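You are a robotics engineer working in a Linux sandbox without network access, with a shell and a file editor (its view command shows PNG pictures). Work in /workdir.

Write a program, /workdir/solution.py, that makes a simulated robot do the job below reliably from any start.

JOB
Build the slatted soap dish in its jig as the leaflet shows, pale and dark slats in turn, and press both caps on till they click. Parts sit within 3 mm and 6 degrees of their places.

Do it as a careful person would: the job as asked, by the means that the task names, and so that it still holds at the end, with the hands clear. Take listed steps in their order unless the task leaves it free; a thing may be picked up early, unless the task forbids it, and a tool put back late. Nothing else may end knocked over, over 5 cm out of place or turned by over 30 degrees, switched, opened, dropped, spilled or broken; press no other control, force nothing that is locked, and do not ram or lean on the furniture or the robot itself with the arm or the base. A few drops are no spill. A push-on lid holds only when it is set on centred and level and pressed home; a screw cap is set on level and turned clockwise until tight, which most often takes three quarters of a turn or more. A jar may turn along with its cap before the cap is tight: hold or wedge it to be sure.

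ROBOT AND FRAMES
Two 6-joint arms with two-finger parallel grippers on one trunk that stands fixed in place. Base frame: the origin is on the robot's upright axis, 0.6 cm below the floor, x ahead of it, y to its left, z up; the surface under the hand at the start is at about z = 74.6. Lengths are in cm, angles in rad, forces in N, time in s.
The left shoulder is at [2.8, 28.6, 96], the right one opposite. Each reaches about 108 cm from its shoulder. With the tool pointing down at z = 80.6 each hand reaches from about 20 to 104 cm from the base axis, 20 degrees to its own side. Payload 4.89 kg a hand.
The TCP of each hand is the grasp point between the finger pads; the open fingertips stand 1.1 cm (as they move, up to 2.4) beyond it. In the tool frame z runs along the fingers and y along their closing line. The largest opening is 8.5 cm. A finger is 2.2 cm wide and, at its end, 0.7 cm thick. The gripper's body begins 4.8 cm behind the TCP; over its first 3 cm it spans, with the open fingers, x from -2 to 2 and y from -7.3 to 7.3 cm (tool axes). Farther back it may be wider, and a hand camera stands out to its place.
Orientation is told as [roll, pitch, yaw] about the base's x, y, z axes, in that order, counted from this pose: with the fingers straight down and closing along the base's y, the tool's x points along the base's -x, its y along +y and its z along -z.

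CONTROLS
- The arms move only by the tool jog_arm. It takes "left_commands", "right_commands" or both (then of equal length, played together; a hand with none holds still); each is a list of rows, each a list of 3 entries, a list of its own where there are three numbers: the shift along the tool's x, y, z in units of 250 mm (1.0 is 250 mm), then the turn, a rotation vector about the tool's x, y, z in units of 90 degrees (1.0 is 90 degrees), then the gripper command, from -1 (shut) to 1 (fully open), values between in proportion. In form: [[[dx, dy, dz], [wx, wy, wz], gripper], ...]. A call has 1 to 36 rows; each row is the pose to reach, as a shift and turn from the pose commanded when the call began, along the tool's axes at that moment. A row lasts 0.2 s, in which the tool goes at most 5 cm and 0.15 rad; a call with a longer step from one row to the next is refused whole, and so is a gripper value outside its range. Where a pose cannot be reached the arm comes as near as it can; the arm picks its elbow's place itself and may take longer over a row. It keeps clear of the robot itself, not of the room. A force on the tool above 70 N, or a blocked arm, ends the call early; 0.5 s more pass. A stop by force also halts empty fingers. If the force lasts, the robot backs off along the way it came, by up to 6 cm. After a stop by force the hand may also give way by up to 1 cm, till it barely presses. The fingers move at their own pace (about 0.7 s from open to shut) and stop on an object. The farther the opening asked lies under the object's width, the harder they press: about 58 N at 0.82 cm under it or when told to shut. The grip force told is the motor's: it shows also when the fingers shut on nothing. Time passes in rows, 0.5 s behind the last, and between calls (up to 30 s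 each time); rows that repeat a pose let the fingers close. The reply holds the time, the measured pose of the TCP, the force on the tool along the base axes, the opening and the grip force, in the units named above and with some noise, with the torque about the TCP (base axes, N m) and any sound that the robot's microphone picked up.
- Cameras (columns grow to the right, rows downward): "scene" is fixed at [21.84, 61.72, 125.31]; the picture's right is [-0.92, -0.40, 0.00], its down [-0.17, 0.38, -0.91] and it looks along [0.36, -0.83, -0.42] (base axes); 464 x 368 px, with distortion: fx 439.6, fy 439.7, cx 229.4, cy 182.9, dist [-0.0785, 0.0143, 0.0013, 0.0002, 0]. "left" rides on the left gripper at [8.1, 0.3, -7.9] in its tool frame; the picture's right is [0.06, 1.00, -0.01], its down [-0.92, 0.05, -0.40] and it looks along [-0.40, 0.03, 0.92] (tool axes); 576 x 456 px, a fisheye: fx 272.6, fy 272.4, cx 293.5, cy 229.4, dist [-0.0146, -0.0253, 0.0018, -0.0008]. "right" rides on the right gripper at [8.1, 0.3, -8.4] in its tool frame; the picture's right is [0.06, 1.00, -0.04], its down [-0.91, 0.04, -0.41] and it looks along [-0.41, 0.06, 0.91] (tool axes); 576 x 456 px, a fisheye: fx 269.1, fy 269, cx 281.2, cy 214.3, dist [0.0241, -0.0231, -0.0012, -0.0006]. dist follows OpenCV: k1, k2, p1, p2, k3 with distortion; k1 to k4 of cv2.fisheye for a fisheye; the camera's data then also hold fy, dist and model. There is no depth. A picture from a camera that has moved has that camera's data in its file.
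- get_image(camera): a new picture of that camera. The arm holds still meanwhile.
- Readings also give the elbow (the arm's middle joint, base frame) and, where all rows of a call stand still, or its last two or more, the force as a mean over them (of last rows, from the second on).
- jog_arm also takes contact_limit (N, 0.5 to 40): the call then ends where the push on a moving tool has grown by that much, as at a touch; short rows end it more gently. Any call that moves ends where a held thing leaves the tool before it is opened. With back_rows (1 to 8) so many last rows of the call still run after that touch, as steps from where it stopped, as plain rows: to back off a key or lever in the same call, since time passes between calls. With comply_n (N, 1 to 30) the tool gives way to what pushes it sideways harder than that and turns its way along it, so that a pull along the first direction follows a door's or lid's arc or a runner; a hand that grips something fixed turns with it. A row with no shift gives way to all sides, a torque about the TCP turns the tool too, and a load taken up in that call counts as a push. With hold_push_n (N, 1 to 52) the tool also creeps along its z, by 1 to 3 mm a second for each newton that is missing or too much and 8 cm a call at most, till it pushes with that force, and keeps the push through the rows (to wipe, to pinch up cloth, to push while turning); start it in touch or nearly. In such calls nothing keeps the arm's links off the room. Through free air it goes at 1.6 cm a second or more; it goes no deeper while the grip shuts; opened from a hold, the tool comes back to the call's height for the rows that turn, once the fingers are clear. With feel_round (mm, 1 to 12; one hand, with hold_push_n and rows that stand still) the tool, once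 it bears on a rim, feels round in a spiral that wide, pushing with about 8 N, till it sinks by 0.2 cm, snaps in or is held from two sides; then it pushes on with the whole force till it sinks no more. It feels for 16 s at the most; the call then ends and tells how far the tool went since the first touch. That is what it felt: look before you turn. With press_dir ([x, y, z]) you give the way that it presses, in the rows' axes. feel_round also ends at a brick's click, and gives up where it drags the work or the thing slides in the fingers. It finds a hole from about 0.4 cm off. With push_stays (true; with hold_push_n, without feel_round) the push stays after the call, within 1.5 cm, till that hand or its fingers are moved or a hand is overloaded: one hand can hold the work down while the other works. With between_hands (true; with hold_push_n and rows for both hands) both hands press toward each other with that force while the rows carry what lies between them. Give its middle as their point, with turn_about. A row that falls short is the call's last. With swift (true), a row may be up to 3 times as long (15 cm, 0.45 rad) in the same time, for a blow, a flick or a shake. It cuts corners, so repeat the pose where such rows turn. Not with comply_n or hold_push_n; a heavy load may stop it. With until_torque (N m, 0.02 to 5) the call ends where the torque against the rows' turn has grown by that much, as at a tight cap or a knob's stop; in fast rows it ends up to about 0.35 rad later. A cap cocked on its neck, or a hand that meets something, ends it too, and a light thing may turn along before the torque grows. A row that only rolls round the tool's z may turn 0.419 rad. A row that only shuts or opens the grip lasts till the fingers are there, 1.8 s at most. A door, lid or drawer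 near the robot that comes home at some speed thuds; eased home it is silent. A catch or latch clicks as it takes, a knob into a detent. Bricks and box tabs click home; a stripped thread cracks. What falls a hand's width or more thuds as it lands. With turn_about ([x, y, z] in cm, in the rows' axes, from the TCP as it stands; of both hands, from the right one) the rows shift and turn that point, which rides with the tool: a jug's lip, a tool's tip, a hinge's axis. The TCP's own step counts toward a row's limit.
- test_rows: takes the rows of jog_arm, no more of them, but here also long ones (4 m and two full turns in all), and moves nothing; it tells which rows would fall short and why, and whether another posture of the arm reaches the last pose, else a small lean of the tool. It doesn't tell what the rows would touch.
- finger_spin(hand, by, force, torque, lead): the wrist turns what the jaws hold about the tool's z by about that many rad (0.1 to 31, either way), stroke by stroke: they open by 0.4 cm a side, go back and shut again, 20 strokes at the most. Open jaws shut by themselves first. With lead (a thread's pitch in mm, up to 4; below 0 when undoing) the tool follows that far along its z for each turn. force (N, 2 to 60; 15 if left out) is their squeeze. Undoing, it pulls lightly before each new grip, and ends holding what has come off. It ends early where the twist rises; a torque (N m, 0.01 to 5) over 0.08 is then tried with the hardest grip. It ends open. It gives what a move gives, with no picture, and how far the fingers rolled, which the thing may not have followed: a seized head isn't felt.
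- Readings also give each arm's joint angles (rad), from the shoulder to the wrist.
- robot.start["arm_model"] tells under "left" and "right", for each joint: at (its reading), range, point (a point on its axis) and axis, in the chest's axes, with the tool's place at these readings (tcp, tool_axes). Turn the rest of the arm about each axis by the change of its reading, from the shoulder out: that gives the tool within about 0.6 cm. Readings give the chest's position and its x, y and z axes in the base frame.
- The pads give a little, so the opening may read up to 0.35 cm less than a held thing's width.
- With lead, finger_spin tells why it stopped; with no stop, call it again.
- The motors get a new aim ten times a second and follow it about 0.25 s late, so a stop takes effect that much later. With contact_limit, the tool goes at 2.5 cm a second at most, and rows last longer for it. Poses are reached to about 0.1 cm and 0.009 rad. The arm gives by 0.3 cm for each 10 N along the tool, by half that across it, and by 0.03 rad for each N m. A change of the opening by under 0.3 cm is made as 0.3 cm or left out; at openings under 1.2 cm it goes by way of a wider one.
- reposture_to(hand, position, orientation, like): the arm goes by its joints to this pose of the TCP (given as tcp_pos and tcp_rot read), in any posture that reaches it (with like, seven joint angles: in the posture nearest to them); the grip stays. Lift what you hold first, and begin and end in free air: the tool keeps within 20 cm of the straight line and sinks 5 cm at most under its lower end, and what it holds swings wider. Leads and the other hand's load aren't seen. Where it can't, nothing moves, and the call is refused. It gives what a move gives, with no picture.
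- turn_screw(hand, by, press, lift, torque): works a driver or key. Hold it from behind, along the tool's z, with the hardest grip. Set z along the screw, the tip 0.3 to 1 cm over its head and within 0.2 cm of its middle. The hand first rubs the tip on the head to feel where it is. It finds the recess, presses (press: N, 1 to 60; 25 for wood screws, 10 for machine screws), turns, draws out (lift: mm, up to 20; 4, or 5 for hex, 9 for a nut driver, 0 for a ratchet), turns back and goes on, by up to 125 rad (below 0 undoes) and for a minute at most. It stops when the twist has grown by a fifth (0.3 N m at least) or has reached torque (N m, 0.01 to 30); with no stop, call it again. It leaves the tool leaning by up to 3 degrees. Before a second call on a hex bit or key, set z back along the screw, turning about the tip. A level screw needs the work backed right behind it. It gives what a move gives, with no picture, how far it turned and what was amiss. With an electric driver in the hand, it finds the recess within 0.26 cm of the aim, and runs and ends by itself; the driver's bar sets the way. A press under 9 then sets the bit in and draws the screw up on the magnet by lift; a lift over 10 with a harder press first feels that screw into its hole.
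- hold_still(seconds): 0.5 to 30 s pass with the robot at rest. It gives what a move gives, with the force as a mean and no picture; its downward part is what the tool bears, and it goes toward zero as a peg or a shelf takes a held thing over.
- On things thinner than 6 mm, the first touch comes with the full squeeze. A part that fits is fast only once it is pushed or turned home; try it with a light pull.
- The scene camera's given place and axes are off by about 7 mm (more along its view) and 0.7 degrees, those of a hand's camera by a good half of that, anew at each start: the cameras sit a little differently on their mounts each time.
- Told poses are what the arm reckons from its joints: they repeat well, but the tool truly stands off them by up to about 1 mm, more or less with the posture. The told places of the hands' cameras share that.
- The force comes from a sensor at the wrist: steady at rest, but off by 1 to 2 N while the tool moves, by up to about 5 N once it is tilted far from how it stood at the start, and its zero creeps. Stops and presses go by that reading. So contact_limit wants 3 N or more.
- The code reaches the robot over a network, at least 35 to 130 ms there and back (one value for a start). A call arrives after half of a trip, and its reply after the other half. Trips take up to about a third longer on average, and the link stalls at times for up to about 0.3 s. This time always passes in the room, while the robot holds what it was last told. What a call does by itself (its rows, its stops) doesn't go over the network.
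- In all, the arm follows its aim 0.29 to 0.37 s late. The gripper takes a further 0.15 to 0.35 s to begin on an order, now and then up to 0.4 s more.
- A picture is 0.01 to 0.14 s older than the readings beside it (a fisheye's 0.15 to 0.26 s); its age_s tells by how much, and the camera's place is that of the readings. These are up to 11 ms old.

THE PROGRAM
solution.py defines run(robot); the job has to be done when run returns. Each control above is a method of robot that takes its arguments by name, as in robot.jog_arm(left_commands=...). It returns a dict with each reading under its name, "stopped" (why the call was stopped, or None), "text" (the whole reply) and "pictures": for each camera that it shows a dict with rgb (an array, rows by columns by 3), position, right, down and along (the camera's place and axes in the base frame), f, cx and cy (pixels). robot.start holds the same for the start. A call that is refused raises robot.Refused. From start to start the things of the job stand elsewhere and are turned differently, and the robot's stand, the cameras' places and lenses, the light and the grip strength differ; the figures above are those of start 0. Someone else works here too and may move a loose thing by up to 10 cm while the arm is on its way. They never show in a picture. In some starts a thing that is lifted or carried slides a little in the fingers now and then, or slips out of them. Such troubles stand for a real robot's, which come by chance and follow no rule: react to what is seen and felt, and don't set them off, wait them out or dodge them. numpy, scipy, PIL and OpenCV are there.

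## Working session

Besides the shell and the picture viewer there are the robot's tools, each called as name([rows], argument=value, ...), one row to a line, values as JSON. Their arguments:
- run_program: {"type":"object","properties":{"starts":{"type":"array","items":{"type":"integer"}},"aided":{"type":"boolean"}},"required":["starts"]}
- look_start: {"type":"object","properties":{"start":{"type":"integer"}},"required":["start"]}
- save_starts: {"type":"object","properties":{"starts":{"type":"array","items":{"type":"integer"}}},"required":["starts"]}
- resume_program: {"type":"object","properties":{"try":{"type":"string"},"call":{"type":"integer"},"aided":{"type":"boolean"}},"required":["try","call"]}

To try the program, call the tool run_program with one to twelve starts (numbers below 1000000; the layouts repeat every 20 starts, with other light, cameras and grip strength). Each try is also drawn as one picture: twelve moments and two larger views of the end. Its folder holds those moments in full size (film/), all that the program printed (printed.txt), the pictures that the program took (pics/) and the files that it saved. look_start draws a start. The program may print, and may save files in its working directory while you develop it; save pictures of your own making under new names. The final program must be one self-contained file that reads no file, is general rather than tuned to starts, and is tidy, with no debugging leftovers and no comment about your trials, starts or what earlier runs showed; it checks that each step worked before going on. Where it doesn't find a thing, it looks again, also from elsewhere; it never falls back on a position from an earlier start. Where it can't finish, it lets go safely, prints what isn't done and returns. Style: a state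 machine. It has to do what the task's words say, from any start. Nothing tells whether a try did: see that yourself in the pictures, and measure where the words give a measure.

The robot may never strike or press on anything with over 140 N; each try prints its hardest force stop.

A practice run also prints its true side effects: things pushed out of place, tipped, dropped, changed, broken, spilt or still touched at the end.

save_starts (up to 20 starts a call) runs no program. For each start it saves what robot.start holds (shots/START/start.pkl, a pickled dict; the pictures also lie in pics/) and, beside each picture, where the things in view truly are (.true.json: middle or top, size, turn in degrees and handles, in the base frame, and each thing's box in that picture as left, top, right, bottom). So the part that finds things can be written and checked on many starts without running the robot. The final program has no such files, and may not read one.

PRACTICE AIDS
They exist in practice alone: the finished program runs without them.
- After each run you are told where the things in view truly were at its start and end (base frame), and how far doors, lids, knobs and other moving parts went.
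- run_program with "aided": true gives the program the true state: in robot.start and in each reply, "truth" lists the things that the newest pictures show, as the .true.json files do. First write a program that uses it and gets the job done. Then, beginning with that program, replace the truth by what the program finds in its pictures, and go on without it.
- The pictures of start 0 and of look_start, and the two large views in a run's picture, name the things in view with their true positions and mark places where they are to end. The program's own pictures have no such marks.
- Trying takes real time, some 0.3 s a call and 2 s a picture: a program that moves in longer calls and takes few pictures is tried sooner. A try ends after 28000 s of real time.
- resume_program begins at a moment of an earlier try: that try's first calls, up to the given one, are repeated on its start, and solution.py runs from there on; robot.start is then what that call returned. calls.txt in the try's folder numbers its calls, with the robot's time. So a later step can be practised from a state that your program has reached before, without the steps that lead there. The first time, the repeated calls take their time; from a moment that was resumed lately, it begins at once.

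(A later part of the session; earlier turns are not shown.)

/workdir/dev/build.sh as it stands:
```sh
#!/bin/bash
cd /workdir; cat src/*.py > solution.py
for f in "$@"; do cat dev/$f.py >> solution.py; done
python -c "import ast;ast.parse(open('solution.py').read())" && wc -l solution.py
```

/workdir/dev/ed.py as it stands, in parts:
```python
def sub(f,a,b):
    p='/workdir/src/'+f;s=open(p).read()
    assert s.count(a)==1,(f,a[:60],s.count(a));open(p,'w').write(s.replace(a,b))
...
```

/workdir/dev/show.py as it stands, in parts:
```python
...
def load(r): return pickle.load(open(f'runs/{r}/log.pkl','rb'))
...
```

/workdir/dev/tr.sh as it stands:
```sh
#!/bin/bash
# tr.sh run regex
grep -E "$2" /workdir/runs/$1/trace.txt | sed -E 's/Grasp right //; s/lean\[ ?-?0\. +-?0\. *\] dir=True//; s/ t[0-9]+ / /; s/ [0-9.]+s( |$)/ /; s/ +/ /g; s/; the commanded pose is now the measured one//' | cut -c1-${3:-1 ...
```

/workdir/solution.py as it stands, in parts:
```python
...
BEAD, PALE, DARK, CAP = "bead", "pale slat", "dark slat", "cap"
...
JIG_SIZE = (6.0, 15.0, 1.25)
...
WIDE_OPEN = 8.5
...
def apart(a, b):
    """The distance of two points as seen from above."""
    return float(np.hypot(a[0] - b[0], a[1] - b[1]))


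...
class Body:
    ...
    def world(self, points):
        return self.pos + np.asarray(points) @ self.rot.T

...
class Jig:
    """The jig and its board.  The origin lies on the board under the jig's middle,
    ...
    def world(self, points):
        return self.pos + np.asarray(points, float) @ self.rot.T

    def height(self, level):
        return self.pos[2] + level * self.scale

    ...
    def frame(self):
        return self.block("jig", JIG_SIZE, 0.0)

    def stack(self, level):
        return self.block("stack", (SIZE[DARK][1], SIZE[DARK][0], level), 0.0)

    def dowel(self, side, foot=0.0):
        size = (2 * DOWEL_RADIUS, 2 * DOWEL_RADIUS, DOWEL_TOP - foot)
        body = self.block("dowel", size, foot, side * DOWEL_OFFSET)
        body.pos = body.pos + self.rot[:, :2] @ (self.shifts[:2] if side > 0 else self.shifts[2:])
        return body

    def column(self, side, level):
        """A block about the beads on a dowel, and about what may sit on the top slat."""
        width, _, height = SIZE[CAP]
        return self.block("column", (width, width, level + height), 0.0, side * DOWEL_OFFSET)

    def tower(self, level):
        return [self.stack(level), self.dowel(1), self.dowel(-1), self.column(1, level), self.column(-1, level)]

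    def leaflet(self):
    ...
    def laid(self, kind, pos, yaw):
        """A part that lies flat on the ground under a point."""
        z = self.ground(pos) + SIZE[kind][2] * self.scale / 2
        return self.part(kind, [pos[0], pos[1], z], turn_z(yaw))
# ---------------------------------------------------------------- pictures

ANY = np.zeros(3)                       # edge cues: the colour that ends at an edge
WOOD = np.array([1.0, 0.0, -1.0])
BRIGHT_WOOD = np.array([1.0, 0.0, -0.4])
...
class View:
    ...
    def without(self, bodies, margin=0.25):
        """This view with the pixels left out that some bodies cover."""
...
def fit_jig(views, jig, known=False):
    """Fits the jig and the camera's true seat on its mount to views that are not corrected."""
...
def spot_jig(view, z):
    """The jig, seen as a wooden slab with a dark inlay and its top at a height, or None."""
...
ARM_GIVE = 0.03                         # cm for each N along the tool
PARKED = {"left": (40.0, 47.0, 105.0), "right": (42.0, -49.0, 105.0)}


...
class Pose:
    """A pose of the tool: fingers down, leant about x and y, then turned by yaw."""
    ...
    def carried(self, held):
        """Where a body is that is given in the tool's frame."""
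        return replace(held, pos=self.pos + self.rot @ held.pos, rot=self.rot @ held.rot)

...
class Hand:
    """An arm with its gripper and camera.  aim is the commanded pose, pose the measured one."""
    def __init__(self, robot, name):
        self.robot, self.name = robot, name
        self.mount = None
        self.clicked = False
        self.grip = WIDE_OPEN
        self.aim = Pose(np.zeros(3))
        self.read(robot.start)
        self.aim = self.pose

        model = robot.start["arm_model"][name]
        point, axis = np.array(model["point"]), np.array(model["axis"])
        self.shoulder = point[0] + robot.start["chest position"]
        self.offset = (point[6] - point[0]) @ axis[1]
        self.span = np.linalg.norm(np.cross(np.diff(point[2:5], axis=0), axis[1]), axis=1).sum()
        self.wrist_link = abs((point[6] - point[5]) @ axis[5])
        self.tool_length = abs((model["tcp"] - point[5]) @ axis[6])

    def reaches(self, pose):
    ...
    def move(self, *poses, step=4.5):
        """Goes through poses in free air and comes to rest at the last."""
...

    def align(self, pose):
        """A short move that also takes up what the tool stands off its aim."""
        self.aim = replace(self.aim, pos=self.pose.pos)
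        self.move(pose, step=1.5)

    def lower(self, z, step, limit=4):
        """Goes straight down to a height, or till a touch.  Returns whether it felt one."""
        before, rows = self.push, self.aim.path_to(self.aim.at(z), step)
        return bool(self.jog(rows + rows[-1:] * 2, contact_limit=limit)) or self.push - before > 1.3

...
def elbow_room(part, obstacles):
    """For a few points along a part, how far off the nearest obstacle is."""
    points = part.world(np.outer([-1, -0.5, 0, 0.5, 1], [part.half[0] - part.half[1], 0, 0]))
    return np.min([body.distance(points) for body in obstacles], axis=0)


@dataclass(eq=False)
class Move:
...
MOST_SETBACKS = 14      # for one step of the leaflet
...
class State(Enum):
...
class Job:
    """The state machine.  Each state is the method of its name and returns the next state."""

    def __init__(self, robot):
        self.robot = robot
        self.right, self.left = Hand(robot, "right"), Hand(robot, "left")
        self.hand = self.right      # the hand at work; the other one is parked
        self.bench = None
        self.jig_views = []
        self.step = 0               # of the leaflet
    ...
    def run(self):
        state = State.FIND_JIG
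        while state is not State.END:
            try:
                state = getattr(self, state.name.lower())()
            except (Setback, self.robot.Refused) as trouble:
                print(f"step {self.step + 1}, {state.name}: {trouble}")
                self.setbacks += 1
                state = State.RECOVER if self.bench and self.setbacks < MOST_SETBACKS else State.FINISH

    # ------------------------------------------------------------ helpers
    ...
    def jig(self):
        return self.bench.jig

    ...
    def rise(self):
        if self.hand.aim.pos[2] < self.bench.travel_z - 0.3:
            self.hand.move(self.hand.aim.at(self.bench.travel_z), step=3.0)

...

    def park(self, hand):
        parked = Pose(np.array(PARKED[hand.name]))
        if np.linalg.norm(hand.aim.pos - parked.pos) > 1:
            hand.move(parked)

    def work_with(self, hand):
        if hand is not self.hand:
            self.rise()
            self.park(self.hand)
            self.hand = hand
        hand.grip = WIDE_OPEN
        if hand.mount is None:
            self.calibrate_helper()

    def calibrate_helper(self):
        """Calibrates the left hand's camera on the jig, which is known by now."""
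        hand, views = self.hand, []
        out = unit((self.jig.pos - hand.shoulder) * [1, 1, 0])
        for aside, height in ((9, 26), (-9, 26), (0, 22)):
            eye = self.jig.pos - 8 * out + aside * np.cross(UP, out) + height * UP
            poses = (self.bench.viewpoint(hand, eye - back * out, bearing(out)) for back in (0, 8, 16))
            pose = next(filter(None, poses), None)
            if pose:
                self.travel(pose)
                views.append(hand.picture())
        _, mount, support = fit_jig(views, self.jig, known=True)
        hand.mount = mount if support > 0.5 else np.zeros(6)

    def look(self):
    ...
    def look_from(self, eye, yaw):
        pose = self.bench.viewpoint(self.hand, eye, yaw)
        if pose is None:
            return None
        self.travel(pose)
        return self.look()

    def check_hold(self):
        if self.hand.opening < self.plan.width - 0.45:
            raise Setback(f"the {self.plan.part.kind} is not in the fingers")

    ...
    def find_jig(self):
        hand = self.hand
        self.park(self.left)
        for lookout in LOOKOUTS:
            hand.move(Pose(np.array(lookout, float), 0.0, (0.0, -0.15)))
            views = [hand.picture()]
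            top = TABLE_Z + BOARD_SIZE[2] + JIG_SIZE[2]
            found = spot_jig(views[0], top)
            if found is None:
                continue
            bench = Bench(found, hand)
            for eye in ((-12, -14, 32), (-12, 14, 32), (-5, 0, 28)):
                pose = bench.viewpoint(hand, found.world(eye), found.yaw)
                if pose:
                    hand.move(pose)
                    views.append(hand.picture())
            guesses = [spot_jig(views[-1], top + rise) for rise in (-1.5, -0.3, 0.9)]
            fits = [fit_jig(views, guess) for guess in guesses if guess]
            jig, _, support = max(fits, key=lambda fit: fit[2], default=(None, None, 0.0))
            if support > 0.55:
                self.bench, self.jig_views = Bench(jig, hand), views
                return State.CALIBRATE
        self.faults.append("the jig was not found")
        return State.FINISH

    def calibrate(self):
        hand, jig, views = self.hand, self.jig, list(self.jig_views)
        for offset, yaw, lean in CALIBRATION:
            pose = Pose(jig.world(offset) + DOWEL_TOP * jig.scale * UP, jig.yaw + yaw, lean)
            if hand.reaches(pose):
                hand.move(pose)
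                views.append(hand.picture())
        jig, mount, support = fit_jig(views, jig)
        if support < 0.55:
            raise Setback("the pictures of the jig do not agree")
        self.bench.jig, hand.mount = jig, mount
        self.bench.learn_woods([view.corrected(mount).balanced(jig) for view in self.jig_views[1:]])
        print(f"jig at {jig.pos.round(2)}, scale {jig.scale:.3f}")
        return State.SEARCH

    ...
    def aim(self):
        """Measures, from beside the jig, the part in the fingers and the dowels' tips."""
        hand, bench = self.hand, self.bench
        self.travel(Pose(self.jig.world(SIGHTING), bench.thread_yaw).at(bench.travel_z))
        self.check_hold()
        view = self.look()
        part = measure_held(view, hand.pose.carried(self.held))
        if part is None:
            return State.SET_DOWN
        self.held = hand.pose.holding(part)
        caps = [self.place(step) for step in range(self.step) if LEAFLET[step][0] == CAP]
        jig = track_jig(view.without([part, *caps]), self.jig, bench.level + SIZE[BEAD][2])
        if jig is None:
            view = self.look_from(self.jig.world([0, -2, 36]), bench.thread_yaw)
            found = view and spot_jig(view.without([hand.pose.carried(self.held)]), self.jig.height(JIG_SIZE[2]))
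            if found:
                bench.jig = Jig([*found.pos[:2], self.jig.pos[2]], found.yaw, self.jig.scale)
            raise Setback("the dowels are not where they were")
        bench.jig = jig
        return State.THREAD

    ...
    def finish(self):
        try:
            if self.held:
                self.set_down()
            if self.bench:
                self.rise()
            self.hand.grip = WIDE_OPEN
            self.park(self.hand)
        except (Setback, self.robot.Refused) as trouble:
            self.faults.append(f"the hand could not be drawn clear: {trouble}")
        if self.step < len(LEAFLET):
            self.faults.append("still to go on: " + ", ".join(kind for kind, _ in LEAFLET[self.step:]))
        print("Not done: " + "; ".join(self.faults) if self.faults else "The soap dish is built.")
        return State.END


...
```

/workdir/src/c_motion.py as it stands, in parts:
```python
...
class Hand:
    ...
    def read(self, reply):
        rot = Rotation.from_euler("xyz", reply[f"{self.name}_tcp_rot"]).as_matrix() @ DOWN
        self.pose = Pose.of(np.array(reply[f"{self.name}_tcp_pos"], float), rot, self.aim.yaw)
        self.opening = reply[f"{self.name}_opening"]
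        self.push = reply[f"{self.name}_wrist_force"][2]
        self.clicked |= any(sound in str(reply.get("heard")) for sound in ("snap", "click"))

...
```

View /workdir/runs/014_start146/film.png

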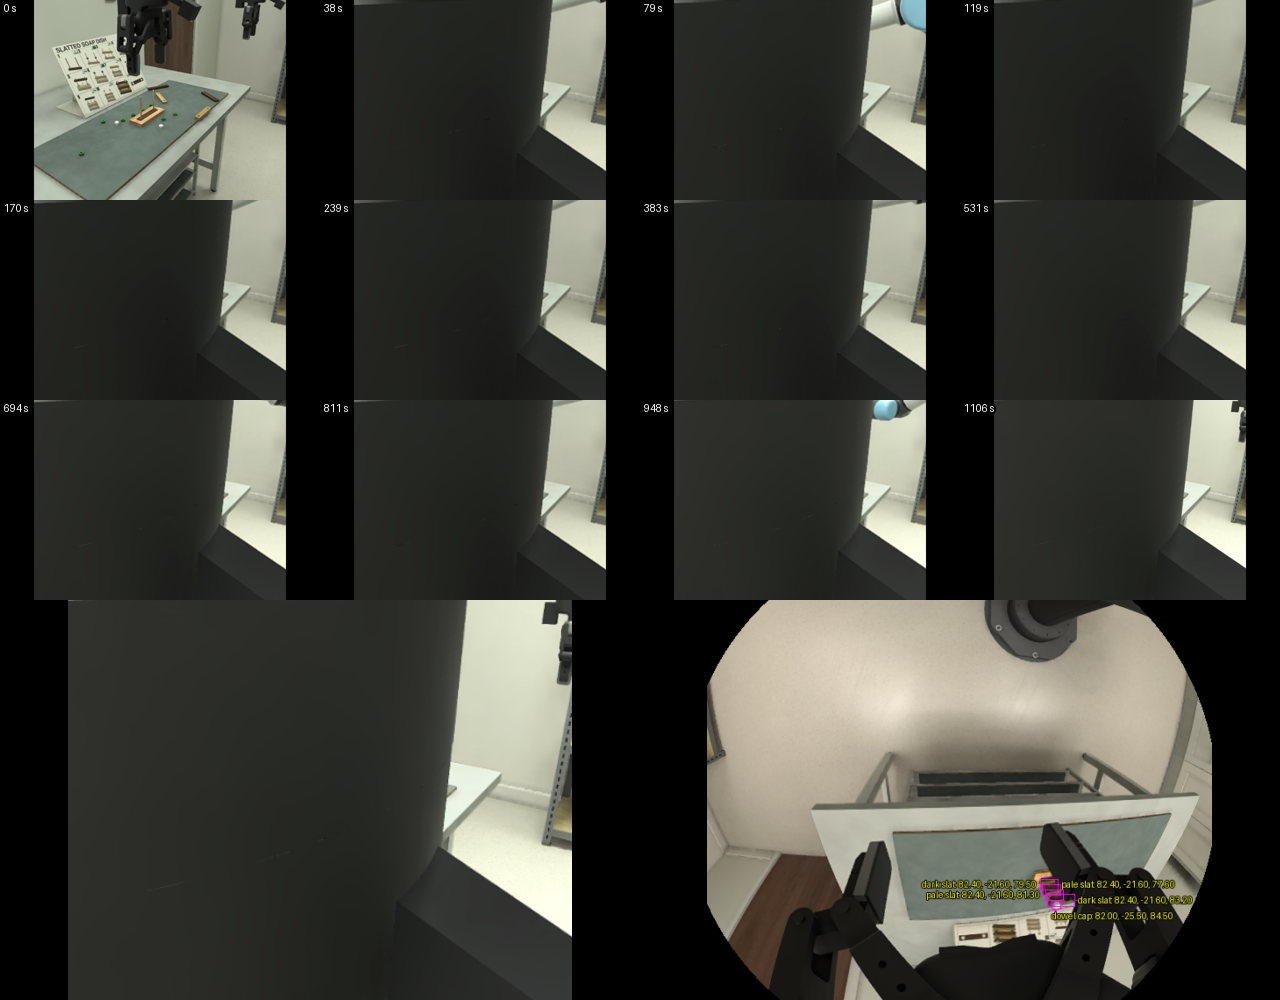

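```bash
cd /workdir; cat > /tmp/a.py <<'E'
import pickle,glob,numpy as np
np.set_printoptions(precision=1,suppress=True,linewidth=200)
for p in sorted(glob.glob('shots/*/start.pkl'),key=lambda p:int(p.split('/')[1])):
    s=pickle.load(open(p,'rb'))
    c=s['pictures']['scene']
    print(p.split('/')[1],np.array(c['position']),np.array(c['along']).round(2),'L',np.array(s['left_tcp_pos']),'R',np.array(s['right_tcp_pos']))
for r in (146,148,152,153,155,158):
    s=pickle.load(open(f'runs/014_start{r}/log.pkl','rb'))['start']
    c=s['pictures']['scene']
    print(r,np.array(c['position']),np.array(c['along']).round(2),'L',np.array(s['left_tcp_pos']),'R',np.array(s['right_tcp_pos']))
E
python /tmp/a.py; cat runs/014_start146/printed.txt | tail -20; dev/tr.sh 014_start146 ' s(13|14) ' 230
```

```text
0 [ 21.8  61.7 125.3] [ 0.4 -0.8 -0.4] L [ 53.4  17.1 110.4] R [ 61.2 -29.8 105.7]
1 [ 46.9 -95.5 111. ] [ 0.3  0.9 -0.3] L [ 54.6  12.8 105.9] R [ 57.  -25.9 104. ]
2 [ 20.  -90.8 112.9] [ 0.6  0.7 -0.3] L [ 62.9  18.3 102. ] R [ 53.2 -42.  100.7]
3 [ 43.1 -83.  116.9] [ 0.3  0.9 -0.3] L [ 60.1  28.8 105.3] R [ 60.5 -19.4 100.9]
4 [ 34.6  52.9 116.8] [ 0.4 -0.8 -0.4] L [ 55.7   6.6 108.8] R [ 43.4 -44.  108.7]
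5 [ 74.6  77.8 107.3] [-0.  -1.  -0.2] L [ 54.   28.2 103.5] R [ 50.7 -23.9 107.9]
6 [ 17.4 -84.8 111.5] [ 0.7  0.7 -0.3] L [ 55.3   8.9 103.2] R [ 52.4 -32.1 104.5]
7 [  7.9 -76.3 126.1] [ 0.6  0.6 -0.5] L [ 55.5   7.5 110.5] R [ 56.  -57.9 109. ]
8 [ 20.7  47.7 122.6] [ 0.5 -0.8 -0.4] L [ 61.2  17.4 104.6] R [ 62.2 -51.1 104.6]
9 [ 20.   73.8 115.4] [ 0.5 -0.8 -0.3] L [ 69.9  33.2 102. ] R [ 63.4 -33.5 107.1]
10 [ 16.1 -80.8 111.2] [ 0.7  0.7 -0.3] L [ 60.1  19.2 101.2] R [ 57.5 -41.8 103.8]
11 [ 42.6 -87.4 111.5] [ 0.2  0.9 -0.3] L [ 55.   36.6 108.4] R [ 55.4  -8.6 106.7]
12 [ 34.6  69.7 110. ] [ 0.4 -0.9 -0.2] L [ 55.5  23.6 103.7] R [ 62.6 -34.1 100.5]
13 [  7.5  50.7 120.4] [ 0.5 -0.8 -0.4] L [ 55.1  10.1 106.5] R [ 50.6 -37.8 107.1]
14 [ 31.3  52.5 115.3] [ 0.4 -0.8 -0.4] L [ 55.1  10.  106.6] R [ 68.8 -35.6 107.2]
15 [ 16.2 -76.2 116.2] [ 0.6  0.7 -0.3] L [ 60.2  26.5 102.1] R [ 55.7 -21.9 101.4]
16 [ 39.2  65.8 113.4] [ 0.4 -0.9 -0.3] L [ 51.8  21.4 110.1] R [ 54.3 -24.6 108.3]
17 [ 45.5  81.7 116.9] [ 0.1 -0.9 -0.4] L [ 47.6  35.5 100.7] R [ 55.6  -7.  109.1]
18 [ 24.1 -74.4 120. ] [ 0.5  0.8 -0.4] L [ 52.2  20.4 100.3] R [ 53.1 -17.8 108.6]
19 [ 22.6 -67.8 114.8] [ 0.6  0.7 -0.4] L [ 58.7  28.2 106.5] R [ 65.1 -33.3  99.8]
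20 [ 30.4  76.5 107.8] [ 0.2 -0.9 -0.2] L [ 60.6  26.5 103. ] R [ 57.  -22.9 100.7]
21 [ 30.9  56.4 107.2] [ 0.5 -0.8 -0.3] L [ 53.9  15.2 106.1] R [ 67.5 -31.7 100. ]
22 [  47.8 -110.   111.9] [ 0.3  0.9 -0.3] L [ 55.   10.2 100.4] R [ 62.7 -48.7 108.2]
30 [  3.8 -67.7 113. ] [ 0.8  0.6 -0.3] L [ 54.9  11.6 100.5] R [ 54.8 -34.7 102.7]
32 [ 57.7 -31.9 179.7] [ 0.2  0.2 -1. ] L [ 68.1  17.4 100.5] R [ 57.  -25.1 104.7]
35 [ 45.6 -90.9 114. ] [ 0.3  0.9 -0.3] L [ 69.5  40.2 100.2] R [ 54.3 -14.1 103.6]
36 [ 66.3  72.7 110.6] [ 0.1 -0.9 -0.3] L [ 57.1  19.7 105. ] R [ 53.6 -28.  107.4]
37 [ 19.1  87.1 106.7] [ 0.4 -0.9 -0.2] L [ 56.5  49.4 100.2] R [ 58.3 -13.  104.6]
40 [ 37.7  78.7 113.8] [ 0.2 -0.9 -0.3] L [ 61.7  28.2 111. ] R [ 64.7 -29.6 100.7]
41 [ 54.   67.1 116.5] [ 0.2 -0.9 -0.4] L [ 59.5  23.8 106. ] R [ 50.3 -24.8 108.8]
50 [ 44.  -94.3 121.3] [ 0.3  0.8 -0.5] L [ 55.   10.9 106.8] R [ 49.2 -34.  109.4]
55 [ 37.6  81.2 108.8] [ 0.3 -0.9 -0.2] L [ 61.7  35.7 100.2] R [ 66.8 -29.8 105.1]
56 [ 56.8  65.8 128. ] [ 0.2 -0.8 -0.5] L [ 53.   18.2 105.9] R [ 69.1 -25.5 102.2]
57 [ 32.5  93.5 110.6] [ 0.2 -0.9 -0.2] L [ 57.   51.3 108.9] R [ 55.  -10.7 107.8]
60 [ 28.4  28.8 167.8] [ 0.3 -0.5 -0.8] L [ 63.6  16.9 106.2] R [ 68.3 -41.1 101.2]
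1000 [ 36.2  75.1 109.6] [ 0.2 -0.9 -0.2] L [ 68.4  23.2 103.4] R [ 50.8 -23.9 100.8]
1001 [ 40.6  58.8 117.2] [ 0.4 -0.8 -0.4] L [ 53.9  15.3 103.8] R [ 56.5 -27.5 106.7]
1015 [ 19.8  64.4 113.1] [ 0.6 -0.8 -0.3] L [ 68.7  29.1 105.7] R [ 51.6 -21.7  99.7]
1016 [ 65.5  72.  143.5] [ 0.2 -0.8 -0.6] L [ 69.2  38.5 105.6] R [ 58.  -23.7 102.1]
77777 [  4.  105.8 115.5] [ 0.5 -0.9 -0.2] L [ 53.2  36.3 109.7] R [ 55.9  -4.5 100.3]
146 [ 35.2  49.9 119.9] [ 0.5 -0.8 -0.4] L [ 60.3  11.7 107.1] R [ 52.1 -38.9 106.4]
148 [ 61.3  59.9 109.2] [ 0.1 -1.  -0.3] L [ 54.9  11.  108.6] R [ 53.2 -44.9 110.1]
152 [ 45.8  73.6 108.7] [ 0.3 -0.9 -0.2] L [ 56.6  23.1 105.9] R [ 54.1 -27.4 110. ]
153 [ 13.4  56.1 114.3] [ 0.4 -0.8 -0.3] L [ 55.4   9.2 108. ] R [ 51.8 -43.8 101.5]
155 [ 14.7  54.8 127.2] [ 0.6 -0.7 -0.4] L [ 61.   28.6 106.9] R [ 52.1 -20.5 109.1]
158 [ 23.4 -74.7 113.4] [ 0.5  0.8 -0.3] L [ 70.1  29.  101.4] R [ 68.5 -25.1 102.5]
step 1, AIM: stopped in row 12 (right hand): the held thing left the tool; the commanded pose is now the measured one
step 1, THREAD: the bead did not go on
step 1: bead in place
step 2: bead in place
step 3: pale slat in place
step 4: bead in place
step 5: bead in place
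step 6: dark slat in place
step 7: bead in place
step 8: bead in place
step 9: pale slat in place
step 10, SET_DOWN: stopped in row 6 (right hand): the held thing left the tool; the commanded pose is now the measured one
step 10, GRASP: the bead is no longer where it was
step 10, THREAD: the bead did not go on
step 10: bead in place
step 11: bead in place
step 12: dark slat in place
step 13: cap in place
step 14: cap in place
The soap dish is built.
#535 s13 check->CHOOSE 
#537 s13 choose->INSPECT cap [ 5.64 11.28 0.7 ] c0.0 yaw1.6 
#537 s13 inspect->GRASP cap [ 5.66 11.25 0.7 ] c0.0 yaw1.6 err[ 0.02 -0.08 -0.04] tilt 0/0
#541 s13 grasp->AIM held[0.02 0. 1.78] op1.56
#551 s13 aim->THREAD held[ 0.05 -0.02 1.78] op1.56 err[ 0.02 -0.02 -0.12] tilt 1/0 jig[ 82.35 -21.49] [ 0.02 -0.06 0.03 -0.02] [[82.3, -21.6]]
#553 s13 thread->SEAT 13.70/0 13.29/1 12.89/0 11.89/2*
#557 s13 seat->PRESS 11.90/1 15.06/-0
#559 s13 press->CHECK 15.03/-0 15.03/-0 14.33/0 13.61/0 13.11/2* 13.09/4 13.08/6 13.07/8 13.05/12 13.04/13 12.93/14 12.92/17 15.01/-0
#572 s14 check->CHOOSE 
#574 s14 choose->INSPECT cap [-9.03 3.93 0.67] c0.0 yaw1.6 
#574 s14 inspect->GRASP cap [-8.95 4. 0.69] c0.1 yaw0.8 err[ 0.06 -0.02 -0.03] tilt 0/0
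#578 s14 grasp->AIM held[0.03 0. 1.83] op1.56
#588 s14 aim->THREAD held[0.04 0.01 1.83] op1.56 err[ 0. 0.02 -0.05] tilt 1/1 jig[ 82.33 -21.49] [ 0. 0. 0.03 -0.02] [[82.3, -21.6]]
#590 s14 thread->SEAT 13.94/0 13.34/1 12.93/1 11.90/1*
#594 s14 seat->PRESS 11.90/1 15.03/0
#596 s14 press->CHECK 15.03/-0 15.02/-0 14.32/1 13.59/1 13.09/2* 13.07/4 13.06/6 13.05/8 13.03/11 12.95/12 12.94/16 14.97/0
```

```bash
cd /workdir; awk 'length>110{print FILENAME": "FNR": "length}' src/*.py; cat > /tmp/un.py <<'E'
import ast,re,collections
src=''.join(open(f'/workdir/src/{n}.py').read() for n in ('a_shapes','b_vision','c_motion','d_plan','e_job'))
t=ast.parse(src)
names=set()
for n in ast.walk(t):
    if isinstance(n,(ast.FunctionDef,ast.ClassDef)): names.add(n.name)
    if isinstance(n,ast.Name) and isinstance(n.ctx,ast.Store): names.add(n.id)
    if isinstance(n,ast.Attribute) and isinstance(n.ctx,ast.Store): names.add(n.attr)
    if isinstance(n,ast.arg): names.add(n.arg)
for n in sorted(names):
    if len(re.findall(r'\b'+n+r'\b',src))<2: print('unused',n)
for f in ast.walk(t):
    if isinstance(f,ast.FunctionDef):
        st={n.id for n in ast.walk(f) if isinstance(n,ast.Name) and isinstance(n.ctx,ast.Store)}|{a.arg for a in f.args.args}
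        ld={n.id for n in ast.walk(f) if isinstance(n,ast.Name) and isinstance(n.ctx,ast.Load)}
        u=st-ld-{'_','self'}
        if u: print(f.name,u)
E
python /tmp/un.py
```

```text
src/a_shapes.py: 187: 112
src/e_job.py: 331: 113
unused calibrate
unused check
unused choose
unused find_jig
unused finish
unused inspect
unused press
unused recover
unused search
unused thread
```

```bash
cd /workdir; cat > /tmp/b.py <<'E'
import json,glob,numpy as np,cv2,collections
ims=[]
cnt=collections.Counter()
for d in sorted(glob.glob('shots/*'),key=lambda p:int(p.split('/')[1])):
    names=set()
    for f in glob.glob(d+'/pics/*.true.json'):
        t=json.load(open(f))
        t=t if isinstance(t,list) else t.get('things',t)
        for q in t: names.add(q['name'])
    cnt.update(names)
print(cnt)
E
python /tmp/b.py; ls runs/014_start148/pics | head -8
```

```text
Counter({'dowel cap': 40, 'dark slat': 40, 'pale slat': 40, 'spacer bead': 40, 'dowelled slat': 37, 'soap dish work board': 33})
000_left.json
000_left.png
000_right.json
000_right.png
000_scene.json
000_scene.png
004_right.json
004_right.png
```

```bash
cd /workdir; cat > /tmp/c.py <<'E'
import sys;sys.path.insert(0,'/workdir')
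import pickle,glob,numpy as np,cv2,json
ims=[]
for d in sorted(glob.glob('shots/*'),key=lambda p:int(p.split('/')[1])):
    s=pickle.load(open(d+'/start.pkl','rb'))
    c=s['pictures']['scene']
    t=json.load(open(glob.glob(d+'/pics/*scene.true.json')[0]))
    t=t if isinstance(t,list) else t.get('things',t)
    L=[q for q in t if 'leaf' in q['name']]
    if not L: print(d,[q['name'] for q in t][:3]);continue
    l,tp,r,b=map(int,L[0]['box'])
    im=np.array(c['rgb'])[max(tp,0):b,max(l,0):r]
    im=cv2.resize(im,(240,190),interpolation=cv2.INTER_CUBIC)
    cv2.putText(im,d.split('/')[1],(2,12),0,0.4,(255,0,0))
    ims.append(im)
print(len(ims))
while len(ims)%8: ims.append(np.zeros_like(ims[0]))
cv2.imwrite('v/leaf_all.png',np.vstack([np.hstack(ims[i:i+8]) for i in range(0,len(ims),8)])[...,::-1])
E
python /tmp/c.py | tail -5
```

```text
shots/1001 ['spacer bead', 'spacer bead', 'pale slat']
shots/1015 ['spacer bead', 'spacer bead', 'pale slat']
shots/1016 ['spacer bead', 'spacer bead', 'pale slat']
shots/77777 ['spacer bead', 'spacer bead', 'pale slat']
0Traceback (most recent call last):
  File "/tmp/c.py", line 18, in <module>
    cv2.imwrite('v/leaf_all.png',np.vstack([np.hstack(ims[i:i+8]) for i in range(0,len(ims),8)])[...,::-1])
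                                 ~~~~~~~~~^^^^^^^^^^^^^^^^^^^^^^^^^^^^^^^^^^^^^^^^^^^^^^^^^^^^^^
    return _nx.concatenate(arrs, 0, dtype=dtype, casting=casting)
           ~~~~~~~~~~~~~~~^^^^^^^^^^^^^^^^^^^^^^^^^^^^^^^^^^^^^^^
ValueError: need at least one array to concatenate
```

```bash
cd /workdir; cat > /tmp/c.py <<'E'
import pickle,glob,numpy as np,cv2,json
ims=[]
for d in sorted(glob.glob('shots/*'),key=lambda p:int(p.split('/')[1])):
    s=pickle.load(open(d+'/start.pkl','rb'))
    c=s['pictures']['scene']
    t=[]
    for f in glob.glob(d+'/pics/*.true.json'):
        u=json.load(open(f)); t+=u if isinstance(u,list) else u.get('things',u)
    L=[q for q in t if 'dowelled' in q['name'] or 'board' in q['name']]
    if not L: continue
    p=np.array(L[0].get('centre',L[0].get('top')),float); p[2]=75
    pts=p+np.array([[x,y,z] for x,z in((20,0),(32,27)) for y in(-26,26)])
    q=(pts-c['position'])@np.column_stack([c['right'],c['down'],c['along']])
    px=(q[:,:2]/q[:,2:]*c['f']+[c['cx'],c['cy']]).astype(np.float32)
    H=cv2.getPerspectiveTransform(px,np.float32([[300,180],[0,180],[300,0],[0,0]]))
    im=cv2.warpPerspective(np.array(c['rgb']),H,(300,180),flags=cv2.INTER_CUBIC)
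    cv2.putText(im,d.split('/')[1],(2,12),0,0.4,(255,0,0))
    ims.append(im)
print(len(ims))
while len(ims)%6: ims.append(np.zeros_like(ims[0]))
cv2.imwrite('v/leaf_all.png',np.vstack([np.hstack(ims[i:i+6]) for i in range(0,len(ims),6)])[...,::-1])
E
python /tmp/c.py | tail -5
```

```text
37
```

View /workdir/v/leaf_all.png

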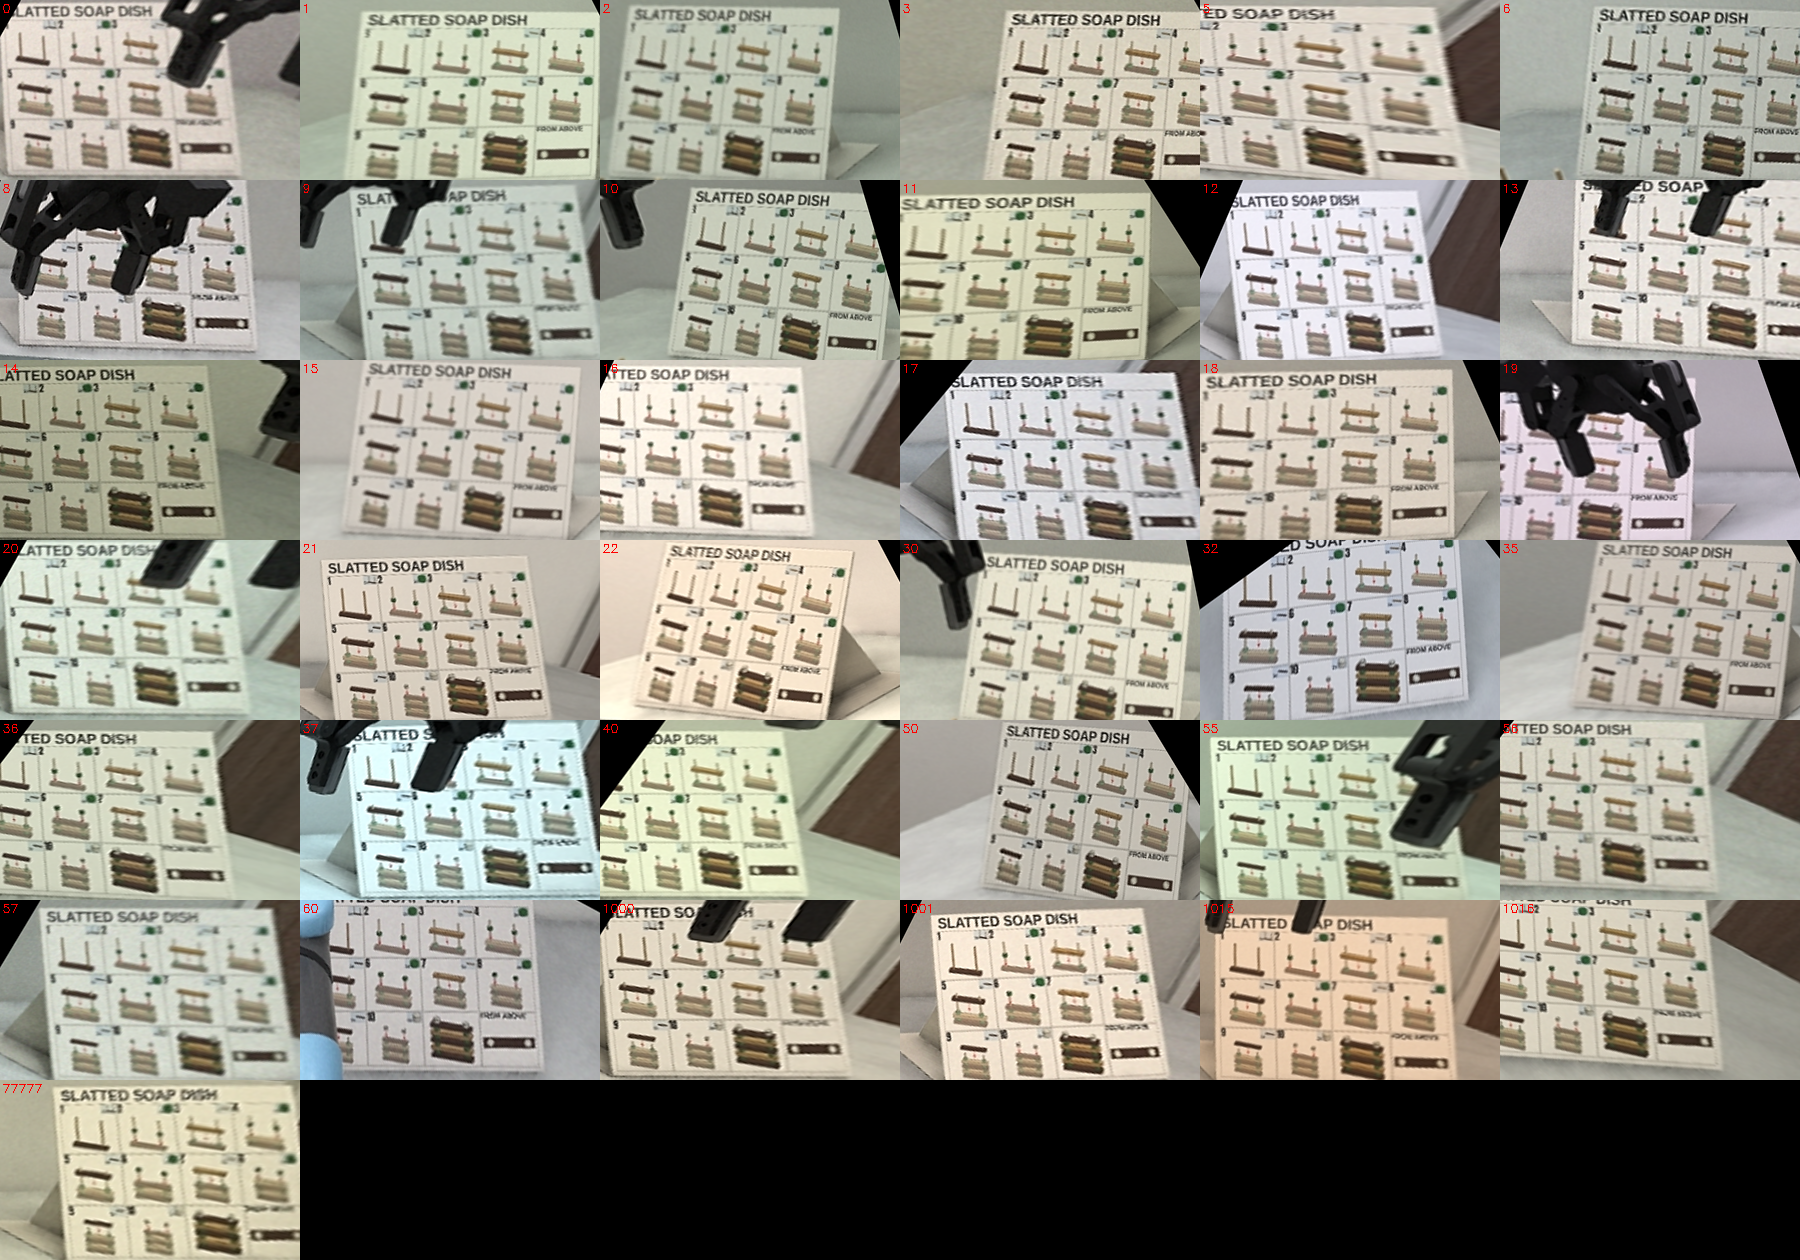

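```bash
cd /workdir; cat dev/ed.py; cat > /tmp/e.py <<'E'
import sys;sys.path.insert(0,'dev')
from ed import *
sub('a_shapes','''        return [self.stack(level), self.dowel(1), self.dowel(-1), self.column(1, level), self.column(-1, level)]
''','''        columns = [self.column(side, level) for side in (1, -1)]
        return [self.stack(level), self.dowel(1), self.dowel(-1), *columns]
''')
sub('b_vision','''# ---------------------------------------------------------------- pictures
''','''

# ---------------------------------------------------------------- pictures
''')
sub('c_motion','''PARKED = {"left": (40.0, 47.0, 105.0), "right": (42.0, -49.0, 105.0)}
''','''PARKING = [(40.0, y, 105.0) for y in (48, 44, 40, 36, 32)]      # for the left hand
''')
sub('c_motion','''        model = robot.start["arm_model"][name]
''','''        spots = np.array(PARKING) * [1, 1 if name == "left" else -1, 1]
        scene_camera = robot.start["pictures"]["scene"]["position"]
        self.parked = Pose(max(spots, key=lambda spot: min(apart(spot, scene_camera), 20)))

        model = robot.start["arm_model"][name]
''')
sub('c_motion','''    def align(self, pose):
''','''    def park(self):
        if np.linalg.norm(self.aim.pos - self.parked.pos) > 1:
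            self.move(self.parked)

    def align(self, pose):
''')
sub('d_plan','''for body in obstacles], axis=0)


@dataclass''','''for body in obstacles], axis=0, initial=25.0)


@dataclass''')
sub('e_job','''    def park(self, hand):
        parked = Pose(np.array(PARKED[hand.name]))
        if np.linalg.norm(hand.aim.pos - parked.pos) > 1:
            hand.move(parked)

''','')
sub('e_job','''            self.rise()
            self.park(self.hand)
            self.hand = hand''','''            self.rise()
            self.hand.park()
            self.hand = hand''')
sub('e_job','self.park(self.left)','self.left.park()')
sub('e_job','''            if self.bench:
                self.rise()
            self.hand.grip = WIDE_OPEN
            self.park(self.hand)
''','''            self.rise()
            self.hand.grip = WIDE_OPEN
            self.hand.park()
''')
sub('e_job','if self.hand.aim.pos[2] < self.bench.travel_z - 0.3:','if self.bench and self.hand.aim.pos[2] < self.bench.travel_z - 0.3:')
sub('e_job','''        state = State.FIND_JIG
        while state is not State.END:
            try:
                state = getattr(self, state.name.lower())()
            except (Setback, self.robot.Refused) as trouble:
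                print(f"step {self.step + 1}, {state.name}: {trouble}")
                self.setbacks += 1
                state = State.RECOVER if self.bench and self.setbacks < MOST_SETBACKS else State.FINISH
''','''        actions = {
            State.FIND_JIG: self.find_jig, State.CALIBRATE: self.calibrate, State.SEARCH: self.search,
            State.CHOOSE: self.choose, State.INSPECT: self.inspect, State.SHOVE: self.shove,
            State.GRASP: self.grasp, State.SET_DOWN: self.set_down, State.AIM: self.aim,
            State.THREAD: self.thread, State.SEAT: self.seat, State.PRESS: self.press,
            State.CHECK: self.check, State.RECOVER: self.recover, State.FINISH: self.finish,
        }
        state = State.FIND_JIG
        while state is not State.END:
            try:
                state = actions[state]()
            except (Setback, self.robot.Refused, np.linalg.LinAlgError) as trouble:
                print(f"step {self.step + 1}, {state.name}: {trouble}")
                self.setbacks += 1
                state = State.RECOVER if self.setbacks < MOST_SETBACKS else State.FINISH
''')
sub('e_job','''Each state is the method of its name and returns the next state.''','''Each state has a method, which returns the next state.''')
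sub('e_job','''        _, mount, support = fit_jig(views, self.jig, known=True)
        hand.mount = mount if support > 0.5 else np.zeros(6)
''','''        hand.mount = np.zeros(6)
        if views:
            _, mount, support = fit_jig(views, self.jig, known=True)
            if support > 0.5:
                hand.mount = mount
''')
sub('e_job','''            view = self.look_from(self.jig.world([0, -2, 36]), bench.thread_yaw)
            found = view and spot_jig(view.without([hand.pose.carried(self.held)]), self.jig.height(JIG_SIZE[2]))
            if found:
                bench.jig = Jig([*found.pos[:2], self.jig.pos[2]], found.yaw, self.jig.scale)
            raise''','''            self.seek_jig_again()
            raise''')
sub('e_job','''    def check_hold(self):
''','''    def seek_jig_again(self):
        view = self.look_from(self.jig.world([0, -2, 36]), self.bench.thread_yaw)
        if view:
            view = view.without([self.hand.pose.carried(self.held)])
            found = spot_jig(view, self.jig.height(JIG_SIZE[2]))
            if found:
                self.bench.jig = Jig([*found.pos[:2], self.jig.pos[2]], found.yaw, self.jig.scale)

    def check_hold(self):
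''')
sub('e_job','''        print(f"jig at {jig.pos.round(2)}, scale {jig.scale:.3f}")
''','')
E
python /tmp/e.py; grep -n "PARKED\|\.park(" -r src dev/*.py; dev/build.sh; awk 'length>110{print FILENAME": "FNR": "length}' solution.py; python /tmp/un.py; python -c "import solution"
```

```text
def sub(f,a,b):
    p='/workdir/src/'+f;s=open(p).read()
    assert s.count(a)==1,(f,a[:60],s.count(a));open(p,'w').write(s.replace(a,b))
def between(f,a,z,b):
    p='/workdir/src/'+f;s=open(p).read()
    assert s.count(a)==1,(f,a[:60],s.count(a));i=s.index(a);j=s.index(z,i);open(p,'w').write(s[:i]+b+s[j:])
src/c_motion.py:8:PARKED = {"left": (40.0, 47.0, 105.0), "right": (42.0, -49.0, 105.0)}
src/e_job.py:107:        parked = Pose(np.array(PARKED[hand.name]))
src/e_job.py:114:            self.park(self.hand)
src/e_job.py:169:        self.park(self.left)
src/e_job.py:434:            self.park(self.hand)
1735 solution.py
solution.py: 187: 112
solution.py: 1622: 113
unused calibrate
unused check
unused choose
unused find_jig
unused finish
unused inspect
unused press
unused recover
unused search
unused threadTraceback (most recent call last):
  File "/tmp/e.py", line 3, in <module>
    sub('a_shapes','''        return [self.stack(level), self.dowel(1), self.dowel(-1), self.column(1, level), self.column(-1, level)]
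    ~~~^^^^^^^^^^^^^^^^^^^^^^^^^^^^^^^^^^^^^^^^^^^^^^^^^^^^^^^^^^^^^^^^^^^^^^^^^^^^^^^^^^^^^^^^^^^^^^^^^^^^^^^^^^^^^^^^^^^^^^^^^^^^^^^
    ''','''        columns = [self.column(side, level) for side in (1, -1)]
    ^^^^^^^^^^^^^^^^^^^^^^^^^^^^^^^^^^^^^^^^^^^^^^^^^^^^^^^^^^^^^^^^^^^^^^^
            return [self.stack(level), self.dowel(1), self.dowel(-1), *columns]
            ^^^^^^^^^^^^^^^^^^^^^^^^^^^^^^^^^^^^^^^^^^^^^^^^^^^^^^^^^^^^^^^^^^^
    ''')
    ^^^^
  File "/workdir/dev/ed.py", line 2, in sub
    p='/workdir/src/'+f;s=open(p).read()
                          ~~~~^^^
FileNotFoundError: [Errno 2] No such file or directory: '/workdir/src/a_shapes'
```

```bash
cd /workdir; sed -i -E "s/^sub\('([a-e]_[a-z]+)'/sub('\1.py'/" /tmp/e.py; python /tmp/e.py; grep -n "PARKED\|\.park(" -r src dev/*.py; dev/build.sh; awk 'length>110{print FILENAME": "FNR": "length}' solution.py; python /tmp/un.py; cat > /tmp/p.py <<'E'
import sys;sys.path.insert(0,'/workdir')
import pickle,glob,numpy as np,types
from solution import *
for p in sorted(glob.glob('shots/*/start.pkl'),key=lambda p:int(p.split('/')[1])):
    r=types.SimpleNamespace(start=pickle.load(open(p,'rb')))
    hs=[Hand(r,n) for n in('left','right')]
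    print(p.split('/')[1],[(h.parked.pos[1].item(),bool(h.reaches(h.parked))) for h in hs],end='; ')
j=Jig([70,0,75],0,1);print(elbow_room(j.laid(BEAD,np.array([60,30,0.]),0),[]).mean(), elbow_room(j.laid(BEAD,np.array([60,3,0.]),0),[j.frame()]))
E
python /tmp/p.py
```

```text
src/e_job.py:116:            self.hand.park()
src/e_job.py:182:        self.left.park()
src/e_job.py:442:            self.hand.park()
1754 solution.py
0 [(48.0, True), (-48.0, True)]; 1 [(48.0, True), (-48.0, True)]; 2 [(48.0, True), (-48.0, True)]; 3 [(48.0, True), (-48.0, True)]; 4 [(32.0, True), (-48.0, True)]; 5 [(48.0, True), (-48.0, True)]; 6 [(48.0, True), (-48.0, True)]; 7 [(48.0, True), (-48.0, True)]; 8 [(40.0, True), (-48.0, True)]; 9 [(48.0, True), (-48.0, True)]; 10 [(48.0, True), (-48.0, True)]; 11 [(48.0, True), (-48.0, True)]; 12 [(48.0, True), (-48.0, True)]; 13 [(48.0, True), (-48.0, True)]; 14 [(32.0, True), (-48.0, True)]; 15 [(48.0, True), (-48.0, True)]; 16 [(44.0, True), (-48.0, True)]; 17 [(48.0, True), (-48.0, True)]; 18 [(48.0, True), (-48.0, True)]; 19 [(48.0, True), (-48.0, True)]; 20 [(48.0, True), (-48.0, True)]; 21 [(36.0, True), (-48.0, True)]; 22 [(48.0, True), (-48.0, True)]; 30 [(48.0, True), (-48.0, True)]; 32 [(48.0, True), (-48.0, True)]; 35 [(48.0, True), (-48.0, True)]; 36 [(48.0, True), (-48.0, True)]; 37 [(48.0, True), (-48.0, True)]; 40 [(48.0, True), (-48.0, True)]; 41 [(48.0, True), (-48.0, True)]; 50 [(48.0, True), (-48.0, True)]; 55 [(48.0, True), (-48.0, True)]; 56 [(48.0, True), (-48.0, True)]; 57 [(48.0, True), (-48.0, True)]; 60 [(48.0, True), (-48.0, True)]; 1000 [(48.0, True), (-48.0, True)]; 1001 [(36.0, True), (-48.0, True)]; 1015 [(48.0, True), (-48.0, True)]; 1016 [(48.0, True), (-48.0, True)]; 77777 [(48.0, True), (-48.0, True)]; 25.0 [7. 7.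 7. 7. 7.]
```

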